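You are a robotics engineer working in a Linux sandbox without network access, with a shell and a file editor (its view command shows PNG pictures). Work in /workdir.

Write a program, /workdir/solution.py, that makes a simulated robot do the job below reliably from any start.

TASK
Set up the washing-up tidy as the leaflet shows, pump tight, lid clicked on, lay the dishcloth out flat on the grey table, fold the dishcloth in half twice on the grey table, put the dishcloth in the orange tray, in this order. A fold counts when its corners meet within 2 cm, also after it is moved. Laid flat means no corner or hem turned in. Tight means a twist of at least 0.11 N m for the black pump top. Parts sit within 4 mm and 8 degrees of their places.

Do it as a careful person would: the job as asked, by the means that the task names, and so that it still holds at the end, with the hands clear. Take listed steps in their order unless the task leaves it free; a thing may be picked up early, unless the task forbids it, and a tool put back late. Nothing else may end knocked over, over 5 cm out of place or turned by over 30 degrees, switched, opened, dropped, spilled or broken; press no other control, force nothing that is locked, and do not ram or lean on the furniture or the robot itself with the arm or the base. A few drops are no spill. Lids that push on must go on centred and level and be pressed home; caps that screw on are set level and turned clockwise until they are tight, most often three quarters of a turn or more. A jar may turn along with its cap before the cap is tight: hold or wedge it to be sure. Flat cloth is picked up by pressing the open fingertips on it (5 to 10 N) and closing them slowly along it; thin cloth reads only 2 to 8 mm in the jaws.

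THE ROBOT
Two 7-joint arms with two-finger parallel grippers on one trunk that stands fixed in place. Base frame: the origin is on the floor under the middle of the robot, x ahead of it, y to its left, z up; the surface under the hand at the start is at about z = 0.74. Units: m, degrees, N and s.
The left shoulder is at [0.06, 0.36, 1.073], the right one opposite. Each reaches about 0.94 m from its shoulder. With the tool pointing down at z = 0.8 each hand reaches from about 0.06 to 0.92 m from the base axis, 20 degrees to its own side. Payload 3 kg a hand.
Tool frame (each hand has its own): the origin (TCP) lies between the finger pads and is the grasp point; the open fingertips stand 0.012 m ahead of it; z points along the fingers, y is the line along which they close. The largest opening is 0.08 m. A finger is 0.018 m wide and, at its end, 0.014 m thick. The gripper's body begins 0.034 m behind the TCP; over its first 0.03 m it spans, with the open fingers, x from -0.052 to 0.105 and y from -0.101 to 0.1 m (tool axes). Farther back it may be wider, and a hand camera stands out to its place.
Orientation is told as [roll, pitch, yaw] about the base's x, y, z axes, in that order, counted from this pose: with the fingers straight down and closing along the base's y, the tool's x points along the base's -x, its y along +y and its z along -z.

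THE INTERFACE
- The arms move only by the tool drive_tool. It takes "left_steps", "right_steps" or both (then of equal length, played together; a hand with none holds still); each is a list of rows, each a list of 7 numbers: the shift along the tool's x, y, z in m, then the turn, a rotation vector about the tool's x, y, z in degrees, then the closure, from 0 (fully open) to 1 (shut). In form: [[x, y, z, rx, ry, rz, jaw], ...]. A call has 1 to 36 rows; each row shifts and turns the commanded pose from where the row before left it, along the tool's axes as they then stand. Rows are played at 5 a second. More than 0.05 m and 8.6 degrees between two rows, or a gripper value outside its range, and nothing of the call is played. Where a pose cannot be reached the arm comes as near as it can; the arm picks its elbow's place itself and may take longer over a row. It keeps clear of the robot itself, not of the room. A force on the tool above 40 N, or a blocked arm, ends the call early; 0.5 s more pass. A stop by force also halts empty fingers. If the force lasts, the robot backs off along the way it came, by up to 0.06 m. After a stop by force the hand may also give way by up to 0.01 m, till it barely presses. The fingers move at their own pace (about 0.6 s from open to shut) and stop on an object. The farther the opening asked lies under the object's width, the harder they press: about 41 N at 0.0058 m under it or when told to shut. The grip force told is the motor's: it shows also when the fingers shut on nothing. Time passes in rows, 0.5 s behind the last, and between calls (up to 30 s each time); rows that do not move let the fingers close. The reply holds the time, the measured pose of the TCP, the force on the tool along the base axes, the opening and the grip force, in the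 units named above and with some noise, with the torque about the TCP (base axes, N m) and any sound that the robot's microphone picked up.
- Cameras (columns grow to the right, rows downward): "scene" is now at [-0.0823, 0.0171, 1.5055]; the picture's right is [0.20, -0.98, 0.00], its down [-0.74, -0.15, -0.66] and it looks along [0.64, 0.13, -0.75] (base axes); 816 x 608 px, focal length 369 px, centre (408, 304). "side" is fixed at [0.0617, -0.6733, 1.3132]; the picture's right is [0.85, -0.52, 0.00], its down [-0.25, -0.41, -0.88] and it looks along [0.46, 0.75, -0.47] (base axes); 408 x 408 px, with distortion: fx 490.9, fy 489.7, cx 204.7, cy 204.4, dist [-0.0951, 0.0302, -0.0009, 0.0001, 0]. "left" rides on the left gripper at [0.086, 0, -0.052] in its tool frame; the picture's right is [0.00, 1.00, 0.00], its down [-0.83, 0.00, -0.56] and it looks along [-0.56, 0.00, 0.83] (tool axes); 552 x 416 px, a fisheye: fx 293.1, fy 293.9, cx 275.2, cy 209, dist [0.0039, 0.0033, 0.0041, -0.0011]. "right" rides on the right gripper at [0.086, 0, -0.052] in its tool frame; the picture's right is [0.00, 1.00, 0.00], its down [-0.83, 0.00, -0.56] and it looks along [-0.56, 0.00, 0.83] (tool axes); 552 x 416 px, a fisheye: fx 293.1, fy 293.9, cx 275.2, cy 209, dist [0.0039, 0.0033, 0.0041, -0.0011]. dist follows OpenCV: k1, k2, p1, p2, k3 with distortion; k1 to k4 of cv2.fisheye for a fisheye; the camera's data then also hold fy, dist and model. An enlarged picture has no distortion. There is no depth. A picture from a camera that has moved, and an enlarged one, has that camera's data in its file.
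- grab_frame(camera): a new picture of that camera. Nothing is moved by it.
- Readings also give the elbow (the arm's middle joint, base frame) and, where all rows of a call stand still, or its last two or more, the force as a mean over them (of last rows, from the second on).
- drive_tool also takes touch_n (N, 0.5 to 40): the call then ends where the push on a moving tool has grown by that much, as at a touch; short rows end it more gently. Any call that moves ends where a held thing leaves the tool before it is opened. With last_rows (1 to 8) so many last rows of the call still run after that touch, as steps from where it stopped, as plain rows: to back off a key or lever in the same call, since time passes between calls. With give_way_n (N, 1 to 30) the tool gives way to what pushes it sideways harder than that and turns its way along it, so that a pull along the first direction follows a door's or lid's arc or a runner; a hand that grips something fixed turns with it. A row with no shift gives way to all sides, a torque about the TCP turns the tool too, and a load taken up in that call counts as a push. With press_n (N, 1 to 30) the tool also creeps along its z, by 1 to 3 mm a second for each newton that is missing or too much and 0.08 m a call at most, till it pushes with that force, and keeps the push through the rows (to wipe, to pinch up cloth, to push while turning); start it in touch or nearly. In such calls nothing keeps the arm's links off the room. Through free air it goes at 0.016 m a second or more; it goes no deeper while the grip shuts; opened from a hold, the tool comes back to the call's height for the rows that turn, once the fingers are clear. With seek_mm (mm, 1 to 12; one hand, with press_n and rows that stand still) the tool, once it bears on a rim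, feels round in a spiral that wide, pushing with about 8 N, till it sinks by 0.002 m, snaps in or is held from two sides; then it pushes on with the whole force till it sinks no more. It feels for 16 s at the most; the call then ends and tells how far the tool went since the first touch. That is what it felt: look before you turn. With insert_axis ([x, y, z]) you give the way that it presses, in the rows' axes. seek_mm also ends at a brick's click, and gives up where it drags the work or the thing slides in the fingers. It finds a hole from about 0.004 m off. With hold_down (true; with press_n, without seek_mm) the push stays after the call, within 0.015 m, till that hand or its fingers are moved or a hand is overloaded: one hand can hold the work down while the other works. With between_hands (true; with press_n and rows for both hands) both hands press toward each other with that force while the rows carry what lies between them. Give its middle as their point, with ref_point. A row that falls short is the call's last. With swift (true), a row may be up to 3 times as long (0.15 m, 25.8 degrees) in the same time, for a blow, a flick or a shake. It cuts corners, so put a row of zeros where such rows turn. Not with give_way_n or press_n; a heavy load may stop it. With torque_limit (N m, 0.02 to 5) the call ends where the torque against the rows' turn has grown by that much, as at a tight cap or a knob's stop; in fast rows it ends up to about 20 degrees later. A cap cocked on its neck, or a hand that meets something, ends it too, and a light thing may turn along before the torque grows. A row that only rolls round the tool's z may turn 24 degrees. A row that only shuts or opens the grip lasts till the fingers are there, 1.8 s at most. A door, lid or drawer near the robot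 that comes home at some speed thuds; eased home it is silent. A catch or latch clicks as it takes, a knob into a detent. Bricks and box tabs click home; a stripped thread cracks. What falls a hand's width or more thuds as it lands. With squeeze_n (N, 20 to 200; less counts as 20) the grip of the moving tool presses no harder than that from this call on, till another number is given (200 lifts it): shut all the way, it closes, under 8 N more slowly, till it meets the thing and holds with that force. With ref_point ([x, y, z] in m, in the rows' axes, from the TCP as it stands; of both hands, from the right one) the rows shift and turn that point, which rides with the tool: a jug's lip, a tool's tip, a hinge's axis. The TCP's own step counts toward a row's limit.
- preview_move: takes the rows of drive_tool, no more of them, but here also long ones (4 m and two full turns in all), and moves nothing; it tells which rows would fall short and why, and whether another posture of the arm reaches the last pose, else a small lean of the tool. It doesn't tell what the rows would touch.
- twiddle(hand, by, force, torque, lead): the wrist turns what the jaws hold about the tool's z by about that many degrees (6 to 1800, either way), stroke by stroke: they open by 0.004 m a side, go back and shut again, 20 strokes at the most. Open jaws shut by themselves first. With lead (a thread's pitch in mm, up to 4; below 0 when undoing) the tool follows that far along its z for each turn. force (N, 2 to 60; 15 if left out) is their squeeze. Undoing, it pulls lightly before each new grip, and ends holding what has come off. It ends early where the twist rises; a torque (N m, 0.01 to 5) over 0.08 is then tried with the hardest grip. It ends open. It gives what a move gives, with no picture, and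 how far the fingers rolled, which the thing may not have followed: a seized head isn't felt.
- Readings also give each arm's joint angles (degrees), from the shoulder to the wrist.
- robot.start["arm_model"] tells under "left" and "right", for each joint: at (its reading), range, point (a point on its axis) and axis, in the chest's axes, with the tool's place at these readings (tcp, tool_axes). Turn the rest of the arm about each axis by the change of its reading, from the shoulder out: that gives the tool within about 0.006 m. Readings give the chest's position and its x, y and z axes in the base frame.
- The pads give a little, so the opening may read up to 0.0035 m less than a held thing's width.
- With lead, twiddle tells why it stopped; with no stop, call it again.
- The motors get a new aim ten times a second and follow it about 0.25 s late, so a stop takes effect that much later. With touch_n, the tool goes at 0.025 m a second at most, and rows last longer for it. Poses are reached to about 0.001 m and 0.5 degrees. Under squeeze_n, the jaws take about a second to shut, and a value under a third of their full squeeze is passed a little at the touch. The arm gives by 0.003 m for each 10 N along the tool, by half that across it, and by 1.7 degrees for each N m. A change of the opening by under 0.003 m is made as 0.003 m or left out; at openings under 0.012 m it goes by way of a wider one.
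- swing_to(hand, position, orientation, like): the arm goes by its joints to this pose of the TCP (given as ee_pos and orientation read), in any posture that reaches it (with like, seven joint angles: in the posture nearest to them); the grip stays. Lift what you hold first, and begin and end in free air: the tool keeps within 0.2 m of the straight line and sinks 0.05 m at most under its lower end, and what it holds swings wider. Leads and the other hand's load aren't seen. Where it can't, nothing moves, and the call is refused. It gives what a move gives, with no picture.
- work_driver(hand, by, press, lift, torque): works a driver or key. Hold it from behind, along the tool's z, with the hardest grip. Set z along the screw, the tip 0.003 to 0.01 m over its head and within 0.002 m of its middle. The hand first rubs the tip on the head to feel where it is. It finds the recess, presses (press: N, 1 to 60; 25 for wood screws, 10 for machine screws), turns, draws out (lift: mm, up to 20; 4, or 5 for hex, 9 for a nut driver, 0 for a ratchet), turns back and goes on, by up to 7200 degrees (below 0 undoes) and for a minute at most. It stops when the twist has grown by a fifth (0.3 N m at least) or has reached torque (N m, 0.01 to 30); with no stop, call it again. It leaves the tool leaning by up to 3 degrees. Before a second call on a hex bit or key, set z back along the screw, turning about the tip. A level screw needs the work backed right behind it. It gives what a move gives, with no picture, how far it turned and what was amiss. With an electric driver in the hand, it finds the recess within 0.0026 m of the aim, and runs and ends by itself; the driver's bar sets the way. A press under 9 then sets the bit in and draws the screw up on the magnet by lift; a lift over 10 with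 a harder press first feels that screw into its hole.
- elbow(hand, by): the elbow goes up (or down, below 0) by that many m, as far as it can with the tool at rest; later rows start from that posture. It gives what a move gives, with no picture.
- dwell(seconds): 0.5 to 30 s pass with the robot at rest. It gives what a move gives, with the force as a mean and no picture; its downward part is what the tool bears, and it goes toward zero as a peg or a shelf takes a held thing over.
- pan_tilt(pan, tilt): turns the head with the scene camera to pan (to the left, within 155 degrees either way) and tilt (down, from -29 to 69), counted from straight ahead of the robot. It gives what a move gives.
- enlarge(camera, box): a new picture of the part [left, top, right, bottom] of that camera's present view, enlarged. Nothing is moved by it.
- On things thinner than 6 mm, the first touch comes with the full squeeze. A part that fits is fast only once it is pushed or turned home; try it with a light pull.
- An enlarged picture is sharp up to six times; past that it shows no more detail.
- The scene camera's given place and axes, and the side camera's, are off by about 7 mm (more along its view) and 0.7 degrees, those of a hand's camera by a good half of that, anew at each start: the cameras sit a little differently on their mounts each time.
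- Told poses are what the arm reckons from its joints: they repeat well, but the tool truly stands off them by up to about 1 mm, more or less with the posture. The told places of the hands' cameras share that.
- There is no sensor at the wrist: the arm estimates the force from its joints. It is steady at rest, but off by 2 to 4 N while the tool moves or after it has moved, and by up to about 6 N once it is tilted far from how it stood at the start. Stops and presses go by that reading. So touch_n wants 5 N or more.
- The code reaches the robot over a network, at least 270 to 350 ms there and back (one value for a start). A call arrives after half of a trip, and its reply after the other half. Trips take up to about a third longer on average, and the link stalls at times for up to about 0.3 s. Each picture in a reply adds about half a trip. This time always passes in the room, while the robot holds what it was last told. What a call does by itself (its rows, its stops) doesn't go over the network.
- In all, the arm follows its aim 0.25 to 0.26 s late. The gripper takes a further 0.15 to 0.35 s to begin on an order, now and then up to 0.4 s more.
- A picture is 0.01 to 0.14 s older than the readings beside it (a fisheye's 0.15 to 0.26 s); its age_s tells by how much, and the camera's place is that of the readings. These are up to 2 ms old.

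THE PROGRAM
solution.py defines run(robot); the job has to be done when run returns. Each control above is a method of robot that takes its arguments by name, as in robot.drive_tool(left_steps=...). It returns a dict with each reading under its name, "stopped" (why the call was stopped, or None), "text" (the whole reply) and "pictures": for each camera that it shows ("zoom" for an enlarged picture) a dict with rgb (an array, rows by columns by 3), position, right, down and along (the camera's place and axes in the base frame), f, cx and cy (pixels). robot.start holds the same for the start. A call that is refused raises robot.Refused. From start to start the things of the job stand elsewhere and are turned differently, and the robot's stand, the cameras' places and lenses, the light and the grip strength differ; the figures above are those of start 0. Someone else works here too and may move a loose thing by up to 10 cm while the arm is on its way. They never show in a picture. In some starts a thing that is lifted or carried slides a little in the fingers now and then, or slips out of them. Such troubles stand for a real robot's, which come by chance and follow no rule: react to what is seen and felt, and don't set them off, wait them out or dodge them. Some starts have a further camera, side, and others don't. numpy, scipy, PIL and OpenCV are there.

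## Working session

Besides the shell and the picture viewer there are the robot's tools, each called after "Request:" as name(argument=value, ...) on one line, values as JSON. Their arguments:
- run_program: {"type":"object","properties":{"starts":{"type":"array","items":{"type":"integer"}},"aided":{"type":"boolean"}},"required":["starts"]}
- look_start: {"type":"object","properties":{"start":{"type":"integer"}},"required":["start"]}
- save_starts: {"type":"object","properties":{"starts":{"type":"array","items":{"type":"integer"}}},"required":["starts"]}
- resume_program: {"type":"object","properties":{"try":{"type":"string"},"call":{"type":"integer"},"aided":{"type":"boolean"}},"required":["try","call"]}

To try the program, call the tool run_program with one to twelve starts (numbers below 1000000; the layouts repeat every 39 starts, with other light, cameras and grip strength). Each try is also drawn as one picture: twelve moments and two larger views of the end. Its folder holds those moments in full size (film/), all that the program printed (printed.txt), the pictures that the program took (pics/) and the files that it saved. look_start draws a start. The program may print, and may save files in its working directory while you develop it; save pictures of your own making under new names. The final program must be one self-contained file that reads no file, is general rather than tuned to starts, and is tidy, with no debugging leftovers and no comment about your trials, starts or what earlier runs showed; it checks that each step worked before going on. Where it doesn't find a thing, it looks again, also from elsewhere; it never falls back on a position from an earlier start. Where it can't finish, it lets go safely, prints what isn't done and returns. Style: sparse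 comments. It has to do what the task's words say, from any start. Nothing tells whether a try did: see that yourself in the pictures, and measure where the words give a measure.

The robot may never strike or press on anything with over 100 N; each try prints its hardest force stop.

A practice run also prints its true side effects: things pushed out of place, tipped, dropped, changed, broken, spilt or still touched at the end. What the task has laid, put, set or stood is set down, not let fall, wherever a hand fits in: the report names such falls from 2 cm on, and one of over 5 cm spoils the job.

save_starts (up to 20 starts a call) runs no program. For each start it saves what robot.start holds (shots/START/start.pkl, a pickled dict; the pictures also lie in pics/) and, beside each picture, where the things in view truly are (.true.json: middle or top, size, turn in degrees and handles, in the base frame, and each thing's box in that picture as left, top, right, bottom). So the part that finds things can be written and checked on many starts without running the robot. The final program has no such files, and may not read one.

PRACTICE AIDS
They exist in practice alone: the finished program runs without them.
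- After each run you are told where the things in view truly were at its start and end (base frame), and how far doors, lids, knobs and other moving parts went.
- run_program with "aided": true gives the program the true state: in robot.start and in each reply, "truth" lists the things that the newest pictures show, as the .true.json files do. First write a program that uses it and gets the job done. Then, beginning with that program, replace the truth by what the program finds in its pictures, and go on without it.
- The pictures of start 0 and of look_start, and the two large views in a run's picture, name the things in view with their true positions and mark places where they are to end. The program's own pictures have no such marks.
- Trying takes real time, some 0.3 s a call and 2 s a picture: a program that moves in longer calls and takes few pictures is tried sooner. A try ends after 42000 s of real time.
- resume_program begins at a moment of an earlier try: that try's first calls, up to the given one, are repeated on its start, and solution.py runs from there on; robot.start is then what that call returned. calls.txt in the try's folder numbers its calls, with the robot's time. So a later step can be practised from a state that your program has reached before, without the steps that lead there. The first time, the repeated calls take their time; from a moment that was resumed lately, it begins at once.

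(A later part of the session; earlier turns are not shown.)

View /workdir/dev/v/a.png

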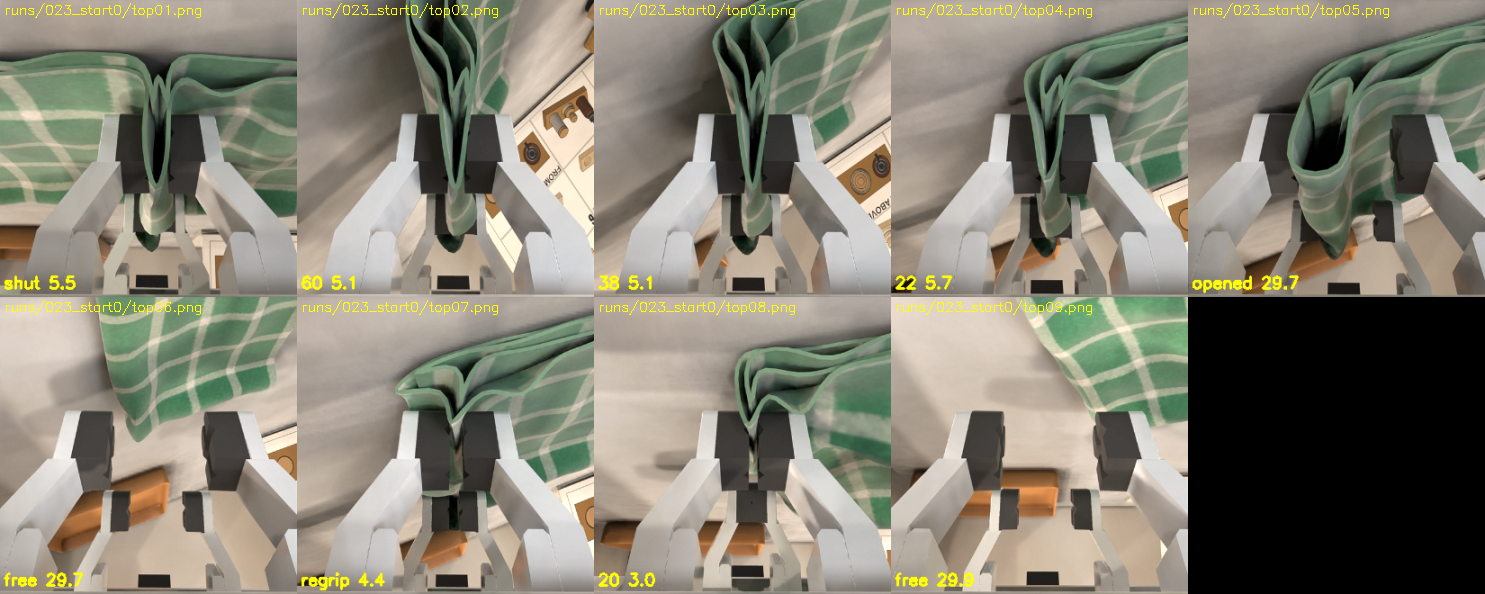

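```bash
cd /workdir; ls; wc -l src/* dev/*.py dev/*.sh
```

```text
dev
pics
runs
shots
solution.py
src
start0
   425 src/a_core.py
    63 src/b_room.py
    62 src/c_view.py
   146 src/e_sheet.py
    65 dev/aided.py
   176 dev/asm0.py
    14 dev/build.py
   351 dev/cl0.py
   434 dev/cl1.py
   493 dev/cl2.py
   526 dev/cl3.py
   404 dev/cl4.py
    18 dev/data.py
    31 dev/devhead.py
    23 dev/exp1.py
    26 dev/fake.py
    17 dev/g1.py
    18 dev/kin0.py
    25 dev/lay.py
    23 dev/lay2.py
    93 dev/lib0.py
  1207 dev/mod.py
     6 dev/pic.py
     7 dev/rec.py
    17 dev/sheet.py
    13 dev/surveys.py
    43 dev/t1.py
     7 dev/truth.py
    17 dev/tw.py
    45 dev/x.py
    58 dev/x0.py
    50 dev/x1.py
     1 dev/bx.sh
     2 dev/lg.sh
  4906 total
```

```bash
cd /workdir; cat src/a_core.py
```

```text
"""Sets up the washing-up tidy, lays the dishcloth flat, folds it twice and puts it in the tray."""
from collections import namedtuple

import cv2
import numpy as np
from scipy import ndimage
from scipy.optimize import least_squares
from scipy.spatial.transform import Rotation

TABLE = 0.74
UP = np.array([0.0, 0.0, 1.0])
OPEN = 0.08
GIVE = 0.00045  # m per N that the arm yields downward


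class Trouble(Exception):
    """A step did not work out."""


# ---------------------------------------------------------------- geometry

def vec(*parts):
    return np.hstack(parts).astype(float)


def norm(v):
    return np.linalg.norm(v, axis=-1)


def unit(v):
    return v / np.maximum(norm(v), 1e-12)[..., None]


def wrap(angle, period=360.0):
    return (angle + period / 2) % period - period / 2


def heading(angle):
    a = np.radians(angle)
    return np.stack([np.cos(a), np.sin(a), np.zeros_like(a)], -1)


def bearing(v):
    return np.degrees(np.arctan2(v[..., 1], v[..., 0]))


def at_height(p, z):
    return vec(p[:2], z)


def spin(rotvec):
    return Rotation.from_rotvec(rotvec, degrees=True).as_matrix()


def spin_of(matrix):
    return Rotation.from_matrix(matrix).as_rotvec(degrees=True)


def tool_axes(yaw, pitch=0.0, roll=0.0):
    return Rotation.from_euler('xyz', [roll, pitch, yaw], degrees=True).as_matrix() * [-1, 1, -1]


def apply(matrix, v):
    return (matrix @ v[..., None])[..., 0]


def lattice(*ranges):
    return np.stack(np.meshgrid(*ranges, indexing='ij'), -1).reshape(-1, len(ranges))


def balls(points, radius=0.0):
    points = np.atleast_2d(points)
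    return np.c_[points, np.full(len(points), radius)]


# ---------------------------------------------------------------- obstacles

def box(centre, size, axes=np.eye(3)):
    def distance(points):
        d = np.abs((points - centre) @ axes) - np.asarray(size) / 2
        return norm(np.maximum(d, 0)) + np.minimum(d.max(-1), 0)
    return distance


def cylinder(foot, axis, radius, low, high):
    def distance(points):
        d = points - foot
        along = d @ axis
        across = np.sqrt(np.maximum((d * d).sum(-1) - along ** 2, 0)) - radius
        beyond = np.maximum(low - along, along - high)
        return np.hypot(np.maximum(across, 0), np.maximum(beyond, 0)) + np.minimum(np.maximum(across, beyond), 0)
    return distance


def half_space(point, normal):
    return lambda points: (points - point) @ normal


def cluster(spheres):
    def distance(points):
        squares = (points ** 2).sum(-1)[..., None] - 2 * points @ spheres[:, :3].T + (spheres[:, :3] ** 2).sum(-1)
        return (np.sqrt(np.maximum(squares, 0)) - spheres[:, 3]).min(-1)
    return distance


def clearance(solids, spheres):
    """Least distance of each set of spheres (..., n, 4) from the solids."""
    least = np.full(spheres.shape[:-2], 1.0)
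    for solid in solids:
        least = np.minimum(least, (solid(spheres[..., :3]) - spheres[..., 3]).min(-1))
    return least


def separation(first, second):
    """Least distance between two sets of spheres (..., n, 4)."""
    a, b = first[..., :3], second[..., :3]
    squares = (a ** 2).sum(-1)[..., :, None] - 2 * a @ np.swapaxes(b, -1, -2) + (b ** 2).sum(-1)[..., None, :]
    return (np.sqrt(np.maximum(squares, 0)) - first[..., :, None, 3] - second[..., None, :, 3]).min((-1, -2))


def carried(spheres, pos, axes):
    centres = spheres[:, :3] @ np.swapaxes(axes, -1, -2) + pos[..., None, :]
    return np.concatenate([centres, np.broadcast_to(spheres[:, 3:], centres.shape[:-1] + (1,))], -1)


def finger_spheres(gap):
    outline = [(0, 0.012), (0.014, 0.012), (0, -0.002), (0.016, -0.002), (0.021, -0.014), (0.027, -0.027)]
    return balls([(x, side * (gap / 2 + y), z) for side in (-1, 1) for x in (-0.009, 0, 0.009) for y, z in outline])


PALM = np.vstack([
    balls(lattice([-0.012, 0.012], np.linspace(-0.093, 0.093, 15), [-0.043]), 0.009),
    balls(lattice([0], np.linspace(-0.082, 0.082, 7), [-0.062, -0.09]), 0.022),
    balls(lattice([-0.043], [-0.008, 0.008], [-0.051, -0.073]), 0.01),
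    balls([(0.094, 0, -0.062)], 0.021),
    balls(np.linspace((0.03, 0, -0.09), (0.075, 0, -0.07), 5), 0.009),
    balls(lattice([0], [0], [-0.125, -0.155, -0.2]), 0.046),
    balls(lattice([0], [-0.075, 0.075], [-0.13]), 0.026)])
HULL = np.vstack([PALM[PALM[:, 3] > 0.02], balls(lattice([0], [-0.035, 0, 0.035], [-0.012]), 0.025), balls((-0.038, 0, -0.062), 0.019)])


# ---------------------------------------------------------------- kinematics

class Chain:
    """Kinematics of one arm, for many postures at once (angles in degrees)."""

    def __init__(self, model, chest, chest_axes, side):
        frame = np.array(chest_axes, float).T
        self.at = np.array(model['at'], float)
        self.low, self.high = np.array(model['range'], float).T
        self.points = np.array(model['point']) @ frame.T + chest
        self.axes = unit(np.array(model['axis']) @ frame.T)
        self.tcp = frame @ model['tcp'] + chest
        self.tool = Rotation.from_matrix(frame @ np.array(model['tool_axes']).T).as_matrix()
        shoulder, _, upper, elbow, wrist, _, last = self.points
        ahead = self.axes[4] * np.sign(self.axes[4] @ (wrist - elbow))
        inward = -side * self.axes[5]
        self.flesh = {
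            2: np.vstack([balls(np.linspace(shoulder, upper, 4)[1:], 0.075), balls(elbow + side * 0.05 * self.axes[3], 0.066)]),
            3: np.vstack([balls(elbow - side * 0.05 * self.axes[3], 0.066), balls(wrist - 0.37 * ahead, 0.07)]),
            4: np.vstack([balls([wrist - d * ahead for d in (0.3, 0.24)], 0.064),
                          balls([wrist - d * ahead + s * inward for d, s in ((0.18, 0.04), (0.12, 0.07), (0.06, 0.08), (0, 0.07))], 0.052)]),
            5: np.vstack([balls(wrist, 0.056), balls(last - 0.045 * self.tool[:, 2], 0.05)])}

    def links(self, q):
        turn, shift, frames = np.eye(3), np.zeros(3), []
        for i in range(7):
            a = np.radians(q[..., i] - self.at[i])[..., None, None]
            k = np.cross(np.eye(3), self.axes[i])
            step = np.eye(3) + np.sin(a) * k + (1 - np.cos(a)) * (k @ k)
            shift = shift + apply(turn, self.points[i] - step @ self.points[i])
            turn = turn @ step
            frames.append((turn, shift))
        return frames

    def pose(self, q):
        turn, shift = self.links(q)[-1]
        return turn @ self.tcp + shift, turn @ self.tool

    def spheres(self, q):
        frames = self.links(q)
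        return np.concatenate([carried(s, frames[i][1], frames[i][0]) for i, s in self.flesh.items()], -2)

    def approach(self, q, pos, axes, rounds, swivel=None):
        """Least joint motion toward the pose; with swivel, the elbow goes that far out of the arm's upright plane."""
        for _ in range(rounds):
            frames = self.links(q)
            points = np.stack([turn @ p + shift for (turn, shift), p in zip(frames, self.points)], -2)
            hinges = np.stack([turn @ a for (turn, _), a in zip(frames, self.axes)], -2)
            turn, shift = frames[-1]
            now = turn @ self.tcp + shift
            twist = 0.5 * np.cross(turn @ self.tool, axes, axis=-2).sum(-1)
            error = np.concatenate([pos - now, 0.3 * twist], -1)
            slope = np.concatenate([np.cross(hinges, now[..., None, :] - points), 0.3 * hinges], -1)
            if swivel is not None:
                across = unit(np.cross(UP, points[..., 4, :] - self.points[0]))
                out = ((points[..., 3, :] - self.points[0]) * across).sum(-1)
                lever = (np.cross(hinges, points[..., 3:4, :] - points) * across[..., None, :]).sum(-1) * (np.arange(7) < 3)
                error = np.concatenate([error, 0.3 * (swivel - out)[..., None]], -1)
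                slope = np.concatenate([slope, 0.3 * lever[..., None]], -1)
            damped = np.swapaxes(slope, -1, -2) @ slope + 2e-5 * np.eye(error.shape[-1])
            step = np.degrees(slope @ np.linalg.solve(damped, error[..., None]))[..., 0]
            q = q + step / np.maximum(np.abs(step).max(-1, keepdims=True) / 25, 1)
        return q

    def solve(self, pos, axes, swivel):
        wrist = pos - 0.207 * axes[..., 2] - self.points[0]
        q = np.zeros(pos.shape[:-1] + (7,)) + [0, 0, 0, 120, 0, 60, 0]
        q[..., 0] = bearing(wrist) * self.axes[0, 2]
        q[..., 1] = np.interp(norm(wrist[..., :2]), [0.3, 0.55, 0.8], [-35, 5, 65])
        q[..., 3] = np.interp(norm(wrist), [0.3, 0.55, 0.8], [165, 125, 45])
        for _ in range(2):
            turn, _ = self.links(q)[-1]
            now = turn @ self.tool
            rest = np.swapaxes(now, -1, -2) @ axes
            roll = np.degrees(np.arctan2(rest[..., 1, 0] - rest[..., 0, 1], rest[..., 0, 0] + rest[..., 1, 1]))
            q[..., 6] += roll * np.sign(self.axes[6] @ self.tool[:, 2])
            q = self.approach(q, pos, axes, 9, swivel)
        middle = (self.low + self.high) / 2
        return self.approach(middle + wrap(q - middle), pos, axes, 3)

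    def follow(self, q, positions, axes):
        """Postures along a path (first index), and for each step whether the arm gets there in comfort."""
        path = []
        for p, a in zip(positions, axes):
            q = self.approach(q, p, a, 3)
            path.append(q)
        path = np.array(path)
        p, a = self.pose(path)
        reached = (norm(p - positions) < 0.001) & (np.abs(a - axes).max((-1, -2)) < 0.01)
        return path, reached & (self.leeway(path) > 3) & (path[..., 3] > 30)

    def leeway(self, q):
        return np.minimum(q - self.low, self.high - q).min(-1)


# ---------------------------------------------------------------- the robot

Pose = namedtuple('Pose', 'pos axes')
Station = namedtuple('Station', 'cost pos axes above q room tag')


class Hand:
    def __init__(self, body, name, side):
        start = body.robot.start
        self.body, self.name, self.side = body, name, side
        self.chain = Chain(start['arm_model'][name], np.array(start['chest position']), start['chest axes'], side)
        self.load = np.zeros((0, 4))
        self.read(start)
        self.aim = Pose(self.pos, self.axes)
        self.jaw = 1.0 if start[name + '_grasp_force'] > 5 else float(np.clip(1 - self.gap / OPEN, 0, 1))

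    def read(self, reply):
        if self.name + '_ee_pos' in reply:
            self.pos, angles, self.force, self.torque, self.q = (
                np.array(reply[f'{self.name}_{key}'], float) for key in ('ee_pos', 'orientation', 'ft_force', 'ft_torque', 'joint angles'))
            self.axes = tool_axes(*angles[::-1])
            self.gap = reply[self.name + '_finger_gap']

    @property
    def other(self):
        return self.body.right if self.side > 0 else self.body.left

    def spheres(self, q, load=None):
        load = self.load if load is None else load
        own = np.vstack([PALM, finger_spheres(self.gap), load])
        return np.concatenate([self.chain.spheres(q), carried(own, *self.chain.pose(q))], -2)

    def hull(self, q):
        return np.concatenate([self.chain.spheres(q), carried(HULL, *self.chain.pose(q))], -2)

    def bulk(self):
        return cluster(self.hull(self.q))

    def stations(self, options, solids, gap, rise, margin=0.003, load=None, near=(), alone=False, keep=40):
        """Ranks tool poses (pos, axes, cost, tag) that can be reached straight down from `rise` above.

        The solids in `near` only have to clear the palm and the arm.
        """
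        pos, axes, cost = (np.array([o[i] for o in options], float) for i in range(3))
        fingers = finger_spheres(gap) if load is None else np.vstack([finger_spheres(gap), load])
        solids, near, mate = list(solids), list(near), [] if alone else [self.other.bulk()]
        room = clearance(solids + near, carried(PALM, pos, axes))
        for share in (0, 0.15, 0.4, 1):
            ok = room > margin
            lifted = pos[ok] + share * rise * UP
            room[ok] = np.minimum(room[ok], clearance(solids, carried(fingers, lifted, axes[ok])))
            if share:
                room[ok] = np.minimum(room[ok], clearance(solids + near, carried(PALM, lifted, axes[ok])))
        wrist = norm(pos - 0.207 * axes[..., 2] - self.chain.points[0])
        usable = np.flatnonzero((room > margin) & (wrist < 0.81))
        order = usable[np.argsort((cost + crowding(room))[usable])]
        found = []
        for first in range(0, len(order), keep):
            swivels = -self.side * np.array([0, 0.07, 0.15, -0.07])
            index = np.repeat(order[first:first + keep], len(swivels))
            swivel = np.tile(swivels, len(index) // len(swivels))
            heights = np.linspace(0, rise, 2 + int(rise / 0.03))[:, None, None] * UP
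            q = self.chain.solve(pos[index], axes[index], swivel)
            path, fine = self.chain.follow(q, pos[index] + heights, np.broadcast_to(axes[index], (len(heights),) + axes[index].shape))
            arm_room = clearance(solids + near + mate, self.chain.spheres(path)).min(0)
            hand_room = clearance(mate, carried(PALM, pos[index] + heights, axes[index])).min(0)
            strain = (np.maximum(15 - self.chain.leeway(path).min(0), 0) / 10 + np.maximum(12 - np.abs(path[..., 5]).min(0), 0) / 6
                      + np.maximum(45 - path[..., 3].min(0), 0) / 15 + np.abs(path[-1] - self.q).max(-1) / 300 + (q[:, 2] / 90) ** 2)
            total = cost[index] + crowding(room[index]) + crowding(np.minimum(arm_room, hand_room) / 2) + strain
            for k in np.flatnonzero(fine.all(0) & (arm_room > margin + 0.003) & (hand_room > 0.01)):
                i = index[k]
                found.append(Station(total[k], pos[i], axes[i], pos[i] + rise * UP, path[-1, k], room[i], options[i][3]))
            if len(found) > 5:
                break
        return sorted(found, key=lambda s: s.cost)

    def swing_room(self, start, end, solids, level):
        """Clearance of a move by the joints, or -1 if it strays or tips what is held."""
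        q = np.linspace(start, end, 3 + int(np.abs(end - start).max() / 4))
        pos, axes = self.chain.pose(q)
        line = np.linspace(pos[0], pos[-1], 20)
        stray = norm(pos[:, None] - line).min(1).max() > 0.17 or pos[:, 2].min() < min(pos[0, 2], pos[-1, 2]) - 0.04
        if stray or (level and (axes[:, 2] @ axes[0, 2]).min() < np.cos(np.radians(level))):
            return -1
        room = clearance(solids, self.spheres(q))
        needed = np.minimum(np.minimum(room[0] + 0.002 * np.arange(len(q)), room[-1] + 0.002 * np.arange(len(q))[::-1]) - 0.003, 0.025)
        return (room - needed).min()

    def route(self, goal, solids, level=None):
        solids = list(solids) + [self.other.bulk()]
        if self.swing_room(self.q, goal, solids, level) > 0:
            return [goal]
        (start_pos, start_axes), (end_pos, end_axes) = self.chain.pose(self.q), self.chain.pose(goal)
        random = np.random.default_rng(0)
        for attempt in range(60):
            count = 1 + attempt % 3
            shares = (np.arange(count) + random.uniform(0.2, 0.8, count) if attempt > 2 else np.arange(count) + 0.5) / count
            q = self.q + shares[:, None] * (goal - self.q)
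            pos = start_pos + shares[:, None] * (end_pos - start_pos)
            pos = pos + [0, -0.03 * self.side, 0.03] + random.uniform(-1, 1, (count, 3)) * min(0.004 * attempt, 0.12) + 0.002 * attempt * UP
            axes = self.chain.pose(q)[1]
            if level:
                lean = np.cross(apply(axes, start_axes[2]), UP)
                axes = spin(np.degrees(np.arcsin(np.clip(norm(lean), 0, 1)))[:, None] * unit(lean)) @ axes
            q = self.chain.approach(q, pos, axes, 8)
            stops = [self.q, *q, goal]
            if self.chain.leeway(q).min() > 3 and all(self.swing_room(a, b, solids, level) > 0 for a, b in zip(stops, stops[1:])):
                return stops[1:]
        return None

    def swing(self, stations, solids, level=None):
        """Goes above the first of the stations to which there is a free way."""
        for station in stations[:8]:
            route = self.route(station.q, solids, level)
            if route is None:
                continue
            try:
                for q in route:
                    pos, axes = (station.above, station.axes) if q is route[-1] else self.chain.pose(q)
                    angles = Rotation.from_matrix(axes * [-1, 1, -1]).as_euler('xyz', degrees=True)
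                    reply = self.body.call('swing_to', hand=self.name, position=pos.tolist(), orientation=angles.tolist(), like=q.tolist())
                    self.aim = Pose(self.pos, self.axes) if reply['stopped'] else Pose(pos, axes)
                    if reply['stopped']:
                        raise Trouble(f'the {self.name} arm was stopped: {reply["stopped"]}')
                return station
            except self.body.robot.Refused as e:
                log('   REFUSED', e)  #DEV
                continue
        raise Trouble(f'there is no free way for the {self.name} arm')

    def rows(self, poses):
        rows = []
        for pos, axes, jaw in poses:
            rows.append([*((pos - self.aim.pos) @ self.aim.axes).tolist(), *spin_of(self.aim.axes.T @ axes).tolist(), float(jaw)])
            self.aim, self.jaw = Pose(pos, axes), float(jaw)
        return rows

    def resync(self, stopped, pressed):
        """Rows count from the commanded pose, which stops and presses shift."""
        if stopped:
            self.aim = Pose(self.pos, self.axes)
        elif pressed:
            self.aim = Pose(self.pos - GIVE * self.force[2] * UP, self.aim.axes)
        elif norm(self.force) < 7 and (norm(self.aim.pos - self.pos) > 0.005 or norm(spin_of(self.aim.axes @ self.axes.T)) > 1.5):
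            self.aim = Pose(self.pos, self.axes)

    def path(self, pos=None, axes=None, step=0.03, turn=7.0, count=1, start=None):
        start = start or self.aim
        shift = np.zeros(3) if pos is None else pos - start[0]
        rotvec = np.zeros(3) if axes is None else spin_of(axes @ start[1].T)
        count = int(max(count, np.ceil(norm(shift) / step), np.ceil(norm(rotvec) / turn)))
        return [(start[0] + s * shift, spin(s * rotvec) @ start[1], self.jaw) for s in np.arange(1, count + 1) / count]

    def move(self, pos=None, axes=None, step=0.03, turn=7.0, count=1, **options):
        return self.body.play({self: self.path(pos, axes, step, turn, count)}, **options)

    def set_gap(self, gap, **options):
        self.jaw = float(np.clip(1 - gap / OPEN, 0, 1))
        return self.move(**options)

    def press(self, force, rows, **options):
        return self.move(count=rows, press_n=force, insert_axis=(-UP @ self.axes).tolist(), **options)


def crowding(room):
    return 3 * np.exp(-np.maximum(room, 0) / 0.007)


class Body:
    def __init__(self, robot):
        self.robot = robot
        self.left, self.right = Hand(self, 'left', 1), Hand(self, 'right', -1)

    def call(self, control, **arguments):
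        reply = getattr(self.robot, control)(**arguments)
        self.left.read(reply)
        self.right.read(reply)
        trace(self, control, arguments, reply)  #DEV
        return reply

    def play(self, paths, **options):
        rows = {hand.name + '_steps': hand.rows(poses) for hand, poses in paths.items()}
        for first in range(0, len(next(iter(rows.values()))), 36):
            reply = self.call('drive_tool', **{key: r[first:first + 36] for key, r in rows.items()}, **options)
            if reply['stopped']:
                break
        for hand in paths:
            hand.resync(reply['stopped'], 'press_n' in options)
        return reply
```

```bash
cd /workdir; cat src/b_room.py src/c_view.py src/e_sheet.py
```

```text
# ---------------------------------------------------------------- the things

# Round parts as stacked cylinders (radius, from, to) on their own z axis; the pump's spout lies along its x.
ROUND = {
    'bottle': [(0.025, 0, 0.076), (0.02, 0.076, 0.082), (0.013, 0.082, 0.098)],
    'dish': [(0.028, 0, 0.028)],
    'brush': [(0.0235, 0, 0.03), (0.016, 0.03, 0.064)],
    'tin': [(0.022, 0, 0.075)],
    'lid': [(0.0225, 0, 0.017)],
    'pump': [(0.003, 0, 0.05), (0.017, 0.05, 0.0675), (0.01, 0.0675, 0.09)]}
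BOXES = {'base': (0.216, 0.08, 0.022), 'block': (0.048, 0.048, 0.056), 'tray': (0.19, 0.24, 0.022)}
WELLS = {'bottle': (-0.07, 0.026), 'dish': (0.0, 0.029), 'tin': (0.07, 0.023)}
WELL_FLOOR = 0.006
COLLAR = 0.059


def upright(pos, yaw=0.0):
    return Pose(np.array(pos, float), spin(yaw * UP))


def on(pose, local):
    return pose.pos + np.asarray(local, float) @ pose.axes.T


def solids_of(name, pose):
    if name in BOXES:
        return [box(on(pose, UP * BOXES[name][2] / 2), BOXES[name], pose.axes)]
    if name == 'leaflet':
        return [box(on(pose, (0.096, 0, 0.1325)), (0.012, 0.43, 0.335), pose.axes @ spin([0, 36, 0]))]
    solids = [cylinder(pose.pos, pose.axes[:, 2], *part) for part in ROUND[name]]
    if name == 'pump':
        solids.append(box(on(pose, (0.02, 0, 0.0833)), (0.028, 0.007, 0.007), pose.axes))
    return solids


def spheres_of(name, pose):
    rims = [(r * np.cos(a), r * np.sin(a), z) for r, *ends in ROUND[name] for z in ends for a in np.arange(8) * np.pi / 4]
    return balls(on(pose, rims), 0.002)


class Room:
    """What is known of where things are."""

    def __init__(self):
        self.things = {}
        self.wall = None
        self.front = None
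        self.cloth = np.zeros((0, 4))

    def solids(self, *without):
        solids = [half_space(TABLE * UP, UP), half_space(vec(0, self.wall, 0), vec(0, -1, 0)),
                  half_space(vec(self.front + 0.705, 0, 0), vec(-1, 0, 0)),
                  box(vec(self.front + 0.4, self.wall - 1.4, 0.5), (0.9, 1.0, 0.86)),
                  cylinder(vec(-0.1, 0, 0), UP, 0.13, 0, 1.7)]
        if len(self.cloth) and 'cloth' not in without:
            solids.append(cluster(self.cloth))
        return solids + [s for name, pose in self.things.items() if name not in without for s in solids_of(name, pose)]

    def seat(self, name):
        if name in WELLS:
            return on(self.things['base'], (WELLS[name][0], 0, WELL_FLOOR))
        holder, height = {'pump': ('bottle', 0.036), 'brush': ('dish', 0.004), 'lid': ('tin', 0.069)}[name]
        return self.things[holder].pos + height * UP
# ---------------------------------------------------------------- pictures

LENS_AT = vec(0.086, 0, -0.052)
CLEAR_SIGHT = unit(vec(-0.375, 0, 0.927))  # middle of what a hand camera sees past the fingers


class View:
    """A picture and its camera; `mount` corrects the camera's place and turn in the frame `holder`."""

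    def __init__(self, picture, holder=np.eye(3), mount=np.zeros(6)):
        self.rgb = np.asarray(picture['rgb'], np.float32)
        self.told = Pose(vec(picture['position']), Rotation.from_matrix(np.c_[picture['right'], picture['down'], picture['along']]).as_matrix())
        self.focal = vec(picture['f'], picture.get('fy', picture['f']))
        self.centre = vec(picture['cx'], picture['cy'])
        self.fisheye = np.r_[1, picture['dist']][::-1] if picture.get('model') == 'fisheye' else None
        self.holder = holder
        self.correct(mount)

    def correct(self, mount):
        self.pos = self.told.pos + self.holder @ mount[:3]
        self.axes = spin(self.holder @ mount[3:]) @ self.told.axes

    def project(self, points):
        d = (points - self.pos) @ self.axes
        if self.fisheye is None:
            return self.centre + self.focal * d[..., :2] / np.maximum(d[..., 2:], 1e-6)
        off = np.maximum(norm(d[..., :2]), 1e-9)
        angle = np.arctan2(off, d[..., 2])
        return self.centre + self.focal * d[..., :2] * (angle * np.polyval(self.fisheye, angle ** 2) / off)[..., None]

    def rays(self, pixels):
        flat = (pixels - self.centre) / self.focal
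        depth = np.ones(flat.shape[:-1])
        if self.fisheye is not None:
            angle = off = np.maximum(norm(flat), 1e-9)
            for _ in range(4):
                angle = off / np.polyval(self.fisheye, angle ** 2)
            depth = off / np.tan(angle)
        return unit(np.concatenate([flat, depth[..., None]], -1)) @ self.axes.T

    def on_plane(self, pixels, z):
        rays = self.rays(pixels)
        return self.pos + rays * ((z - self.pos[2]) / rays[..., 2])[..., None]

    def sample(self, points, image=None):
        pixels = self.project(points).astype(np.float32)
        return cv2.remap(self.rgb if image is None else image, pixels[..., 0], pixels[..., 1], cv2.INTER_LINEAR)


def ground_grid(centre, half, step, yaw=0.0):
    """Points of a level square, rows running against its x and columns against its y."""
    line = -np.arange(-half, half + step / 2, step)
    return centre + line[:, None, None] * heading(yaw) + line[None, :, None] * heading(yaw + 90)


def viewpoints(target, distance, leans=(0, 10, 20), yaws=np.arange(-180, 180, 15.0)):
    options = []
    for lean in leans:
        for yaw in yaws:
            axes = tool_axes(yaw, 22 - lean)
            options.append((target - axes @ (distance * CLEAR_SIGHT + LENS_AT), axes, abs(lean - leans[0]) / 10, None))
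    return options
# ---------------------------------------------------------------- seeing the cloth

# The cloth's own frame has x along a short hem and y along a long one; corners are numbered anticlockwise.
CLOTH = vec(0.275, 0.33)
CORNERS = np.array([(0, 0), (1, 0), (1, 1), (0, 1)]) * CLOTH
Tip = namedtuple('Tip', 'pos inward fill')
Corner = namedtuple('Corner', 'pos inward number face misfit')


def disc(radius):
    return cv2.getStructuringElement(cv2.MORPH_ELLIPSE, (2 * radius + 1,) * 2)


def soft(depth):
    return np.clip(depth / 0.003 + 0.5, 0, 1)


def plaid(points):
    """Greenness of the cloth at points of its own frame: 1 in the checks, 0 beside it."""
    inside = soft(CLOTH / 2 - np.abs(points - CLOTH / 2)).prod(-1)
    check = soft(np.abs(wrap(points - (0.002, 0.0313), vec(0.0346, 0.0341))) - 0.0037).prod(-1)
    return (inside * (0.26 + 0.74 * check)).astype(np.float32)


def corner_patch(number, face, line):
    a, b = np.meshgrid(line, line, indexing='ij')[::face]
    return plaid(CORNERS[number] + a[..., None] * heading(90 * number)[:2] + b[..., None] * heading(90 * number + 90)[:2])


class Outline:
    """The cloth as seen from above, in a level picture of 1 mm pixels."""
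    STEP = 0.001

    def __init__(self, view, centre, half=0.3):
        self.grid = ground_grid(at_height(centre, TABLE + 0.003), half, self.STEP)
        self.image = view.sample(self.grid)
        red, green, blue = np.log(cv2.GaussianBlur(self.image, (0, 0), 0.9) + 6).transpose(2, 0, 1)
        tint, warmth = green - (red + blue) / 2, green - red
        grey = (np.abs(tint - 0.015) < 0.05) & (np.abs(warmth) < 0.25) & (green > 3.5)
        tint, warmth = tint - np.median(tint[grey]), warmth - np.median(warmth[grey])
        checks = cv2.morphologyEx(((tint > 0.17) & (warmth > 0.15)).astype(np.uint8), cv2.MORPH_OPEN, disc(1))
        if checks.sum() < 2000:
            raise Trouble('the dishcloth is not in view')
        mask = cv2.dilate(checks, disc(10)) & (tint > 0.05) & (warmth > 0.03)
        mask = cv2.morphologyEx(cv2.morphologyEx(mask, cv2.MORPH_CLOSE, disc(4)), cv2.MORPH_OPEN, disc(2))
        contour = max(cv2.findContours(mask, cv2.RETR_EXTERNAL, cv2.CHAIN_APPROX_NONE)[0], key=cv2.contourArea)
        self.mask = cv2.drawContours(np.zeros_like(mask), [contour], 0, 1, -1)
        self.green = np.clip(tint / np.percentile(tint[checks > 0], 50), 0, 1) * cv2.dilate(self.mask, disc(3))
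        self.green = self.green.astype(np.float32)
        self.index = contour[:, 0, 1], contour[:, 0, 0]
        self.edge = self.grid[self.index]
        self.area = self.mask.sum() * self.STEP ** 2
        self.centre = self.grid[self.mask > 0].mean(0)

    def at(self, points, image=None):
        pixels = ((self.grid[0, 0] - points) / self.STEP).astype(np.float32)
        return cv2.remap(self.green if image is None else image, pixels[..., 1], pixels[..., 0], cv2.INTER_LINEAR)

    def tips(self):
        kernel = disc(20).astype(np.float32)
        fill = cv2.filter2D(self.mask.astype(np.float32), -1, kernel / kernel.sum())[self.index]
        tips = []
        for i in np.flatnonzero((fill <= ndimage.minimum_filter1d(fill, 31, mode='wrap')) & (fill < 0.44)):
            near = (self.mask > 0) & (norm(self.grid - self.edge[i]) < 0.025)
            if all(norm(self.edge[i] - tip.pos) > 0.015 for tip in tips):
                tips.append(Tip(self.edge[i], bearing(self.grid[near].mean(0) - self.edge[i]), fill[i]))
        return tips

    def corner(self, tip):
        """The corner of the pattern that looks most like this tip."""
        line, search = np.arange(-10, 53) * self.STEP, np.arange(-20, 59) * self.STEP
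        weight = (1 / (1 + (np.hypot(*np.meshgrid(line, line)) / 0.05) ** 4)).astype(np.float32)
        kinds = [(number, face, corner_patch(number, face, line)) for number in range(4) for face in (1, -1)]
        found = []
        for inward in tip.inward + np.arange(-24, 25, 3):
            a, b = heading(inward - 45), heading(inward + 45)
            seen = self.at(tip.pos + search[:, None, None] * a + search[None, :, None] * b)
            for number, face, patch in kinds:
                misfit, _, (j, i), _ = cv2.minMaxLoc(cv2.matchTemplate(seen, patch, cv2.TM_SQDIFF, mask=weight))
                pos = tip.pos + (search[i] - line[0]) * a + (search[j] - line[0]) * b
                found.append(Corner(pos, inward, number, face, np.sqrt(max(misfit, 0) / (weight ** 2).sum()) + 0.015 * (face < 0)))
        self.found = found  #DEV
        return min(found, key=lambda c: c.misfit)

    def quad(self):
        """Corners where straight lines fitted to the four sides meet."""
        rect = cv2.boxPoints(cv2.minAreaRect((self.edge[:, :2] * 1000).astype(np.float32))) / 1000
        lines = []
        for a, b in zip(rect, np.roll(rect, -1, 0)):
            along = unit(b - a)
            out = vec(along[1], -along[0])
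            s, d = (self.edge[:, :2] - a) @ along / norm(b - a), (self.edge[:, :2] - a) @ out
            side = (s > 0.15) & (s < 0.85) & (np.abs(d) < 0.04)
            slope, offset = np.polyfit(s[side], d[side], 1) if side.sum() > 20 else (0, 0)
            lines.append((a + offset * out, b - a + slope * out))
        return np.array([vec(p + u * np.linalg.solve(np.c_[u, -v], q - p)[0], TABLE) for (p, u), (q, v) in zip(lines, lines[1:] + lines[:1])])


class Sheet:
    """The whole pattern laid over the picture, bent a little to fit."""

    def __init__(self, outline):
        self.outline = outline
        self.points = np.stack(np.meshgrid(*(np.arange(-0.016, side + 0.016, 0.002) for side in CLOTH), indexing='ij'), -1)
        self.pattern = plaid(self.points)
        smooth = cv2.GaussianBlur(outline.green, (0, 0), 1.5)
        slope = np.gradient(smooth, axis=0) + 1j * np.gradient(smooth, axis=1)
        weave = np.degrees(np.angle((slope ** 4).sum())) / 4
        found = []
        for yaw, face in lattice(weave + np.arange(0, 360, 90), [1, -1]):
            grid = ground_grid(outline.centre, 0.26, 0.002, yaw + 180)[:, ::int(face)]
            misfit, _, (j, i), _ = cv2.minMaxLoc(cv2.matchTemplate(outline.at(grid, smooth), self.pattern, cv2.TM_SQDIFF))
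            terms = np.zeros((10, 2))
            terms[1:3] = np.array([heading(yaw)[:2], heading(yaw + 90 * face)[:2]]) * 0.15
            terms[0] = grid[i, j, :2] + (CLOTH / 2 - self.points[0, 0]) @ terms[1:3] / 0.15
            found.append((misfit, terms))
        self.misfit, self.terms = min((self.bend(terms, smooth) for _, terms in sorted(found, key=lambda f: f[0])[:4]), key=lambda f: f[0])
        self.seen = outline.at(self.place(self.points))

    @staticmethod
    def powers(points):
        x, y = np.moveaxis((points - CLOTH / 2) / 0.15, -1, 0)
        return np.stack([x ** (n - k) * y ** k for n in range(4) for k in range(n + 1)], -1)

    def place(self, points, terms=None):
        flat = self.powers(np.asarray(points)) @ (self.terms if terms is None else terms)
        return np.concatenate([flat, np.full(flat.shape[:-1] + (1,), TABLE)], -1)

    def bend(self, terms, smooth):
        powers = self.powers(self.points).reshape(-1, 10)
        stiffness = np.diag(np.repeat([0, 1e5, 1e5, 3e5, 3e5, 3e5, 6e5, 6e5, 6e5, 6e5], 2))
        slopes = [-g / self.outline.STEP for g in np.gradient(smooth)]
        start, wanted = terms, cv2.GaussianBlur(self.pattern, (0, 0), 0.7)
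        for _ in range(12):
            world = self.place(self.points, terms)
            error = (self.outline.at(world, smooth) - wanted).ravel()
            slope = np.stack([self.outline.at(world, g).ravel() for g in slopes], -1)
            rows = (powers[:, :, None] * slope[:, None, :]).reshape(-1, 20)
            weighted = rows.T / (1 + (error / 0.25) ** 2)
            terms = terms - np.linalg.solve(weighted @ rows + stiffness, weighted @ error + stiffness @ (terms - start).ravel()).reshape(10, 2)
        return np.sqrt(np.mean(error ** 2)), terms

    def missing(self):
        """Area of each corner's check that is not where it should be."""
        gone = (self.pattern > 0.9) & (self.seen < 0.4)
        return np.array([(gone & (norm(self.points - corner) < 0.04)).sum() * 4e-6 for corner in CORNERS])
```

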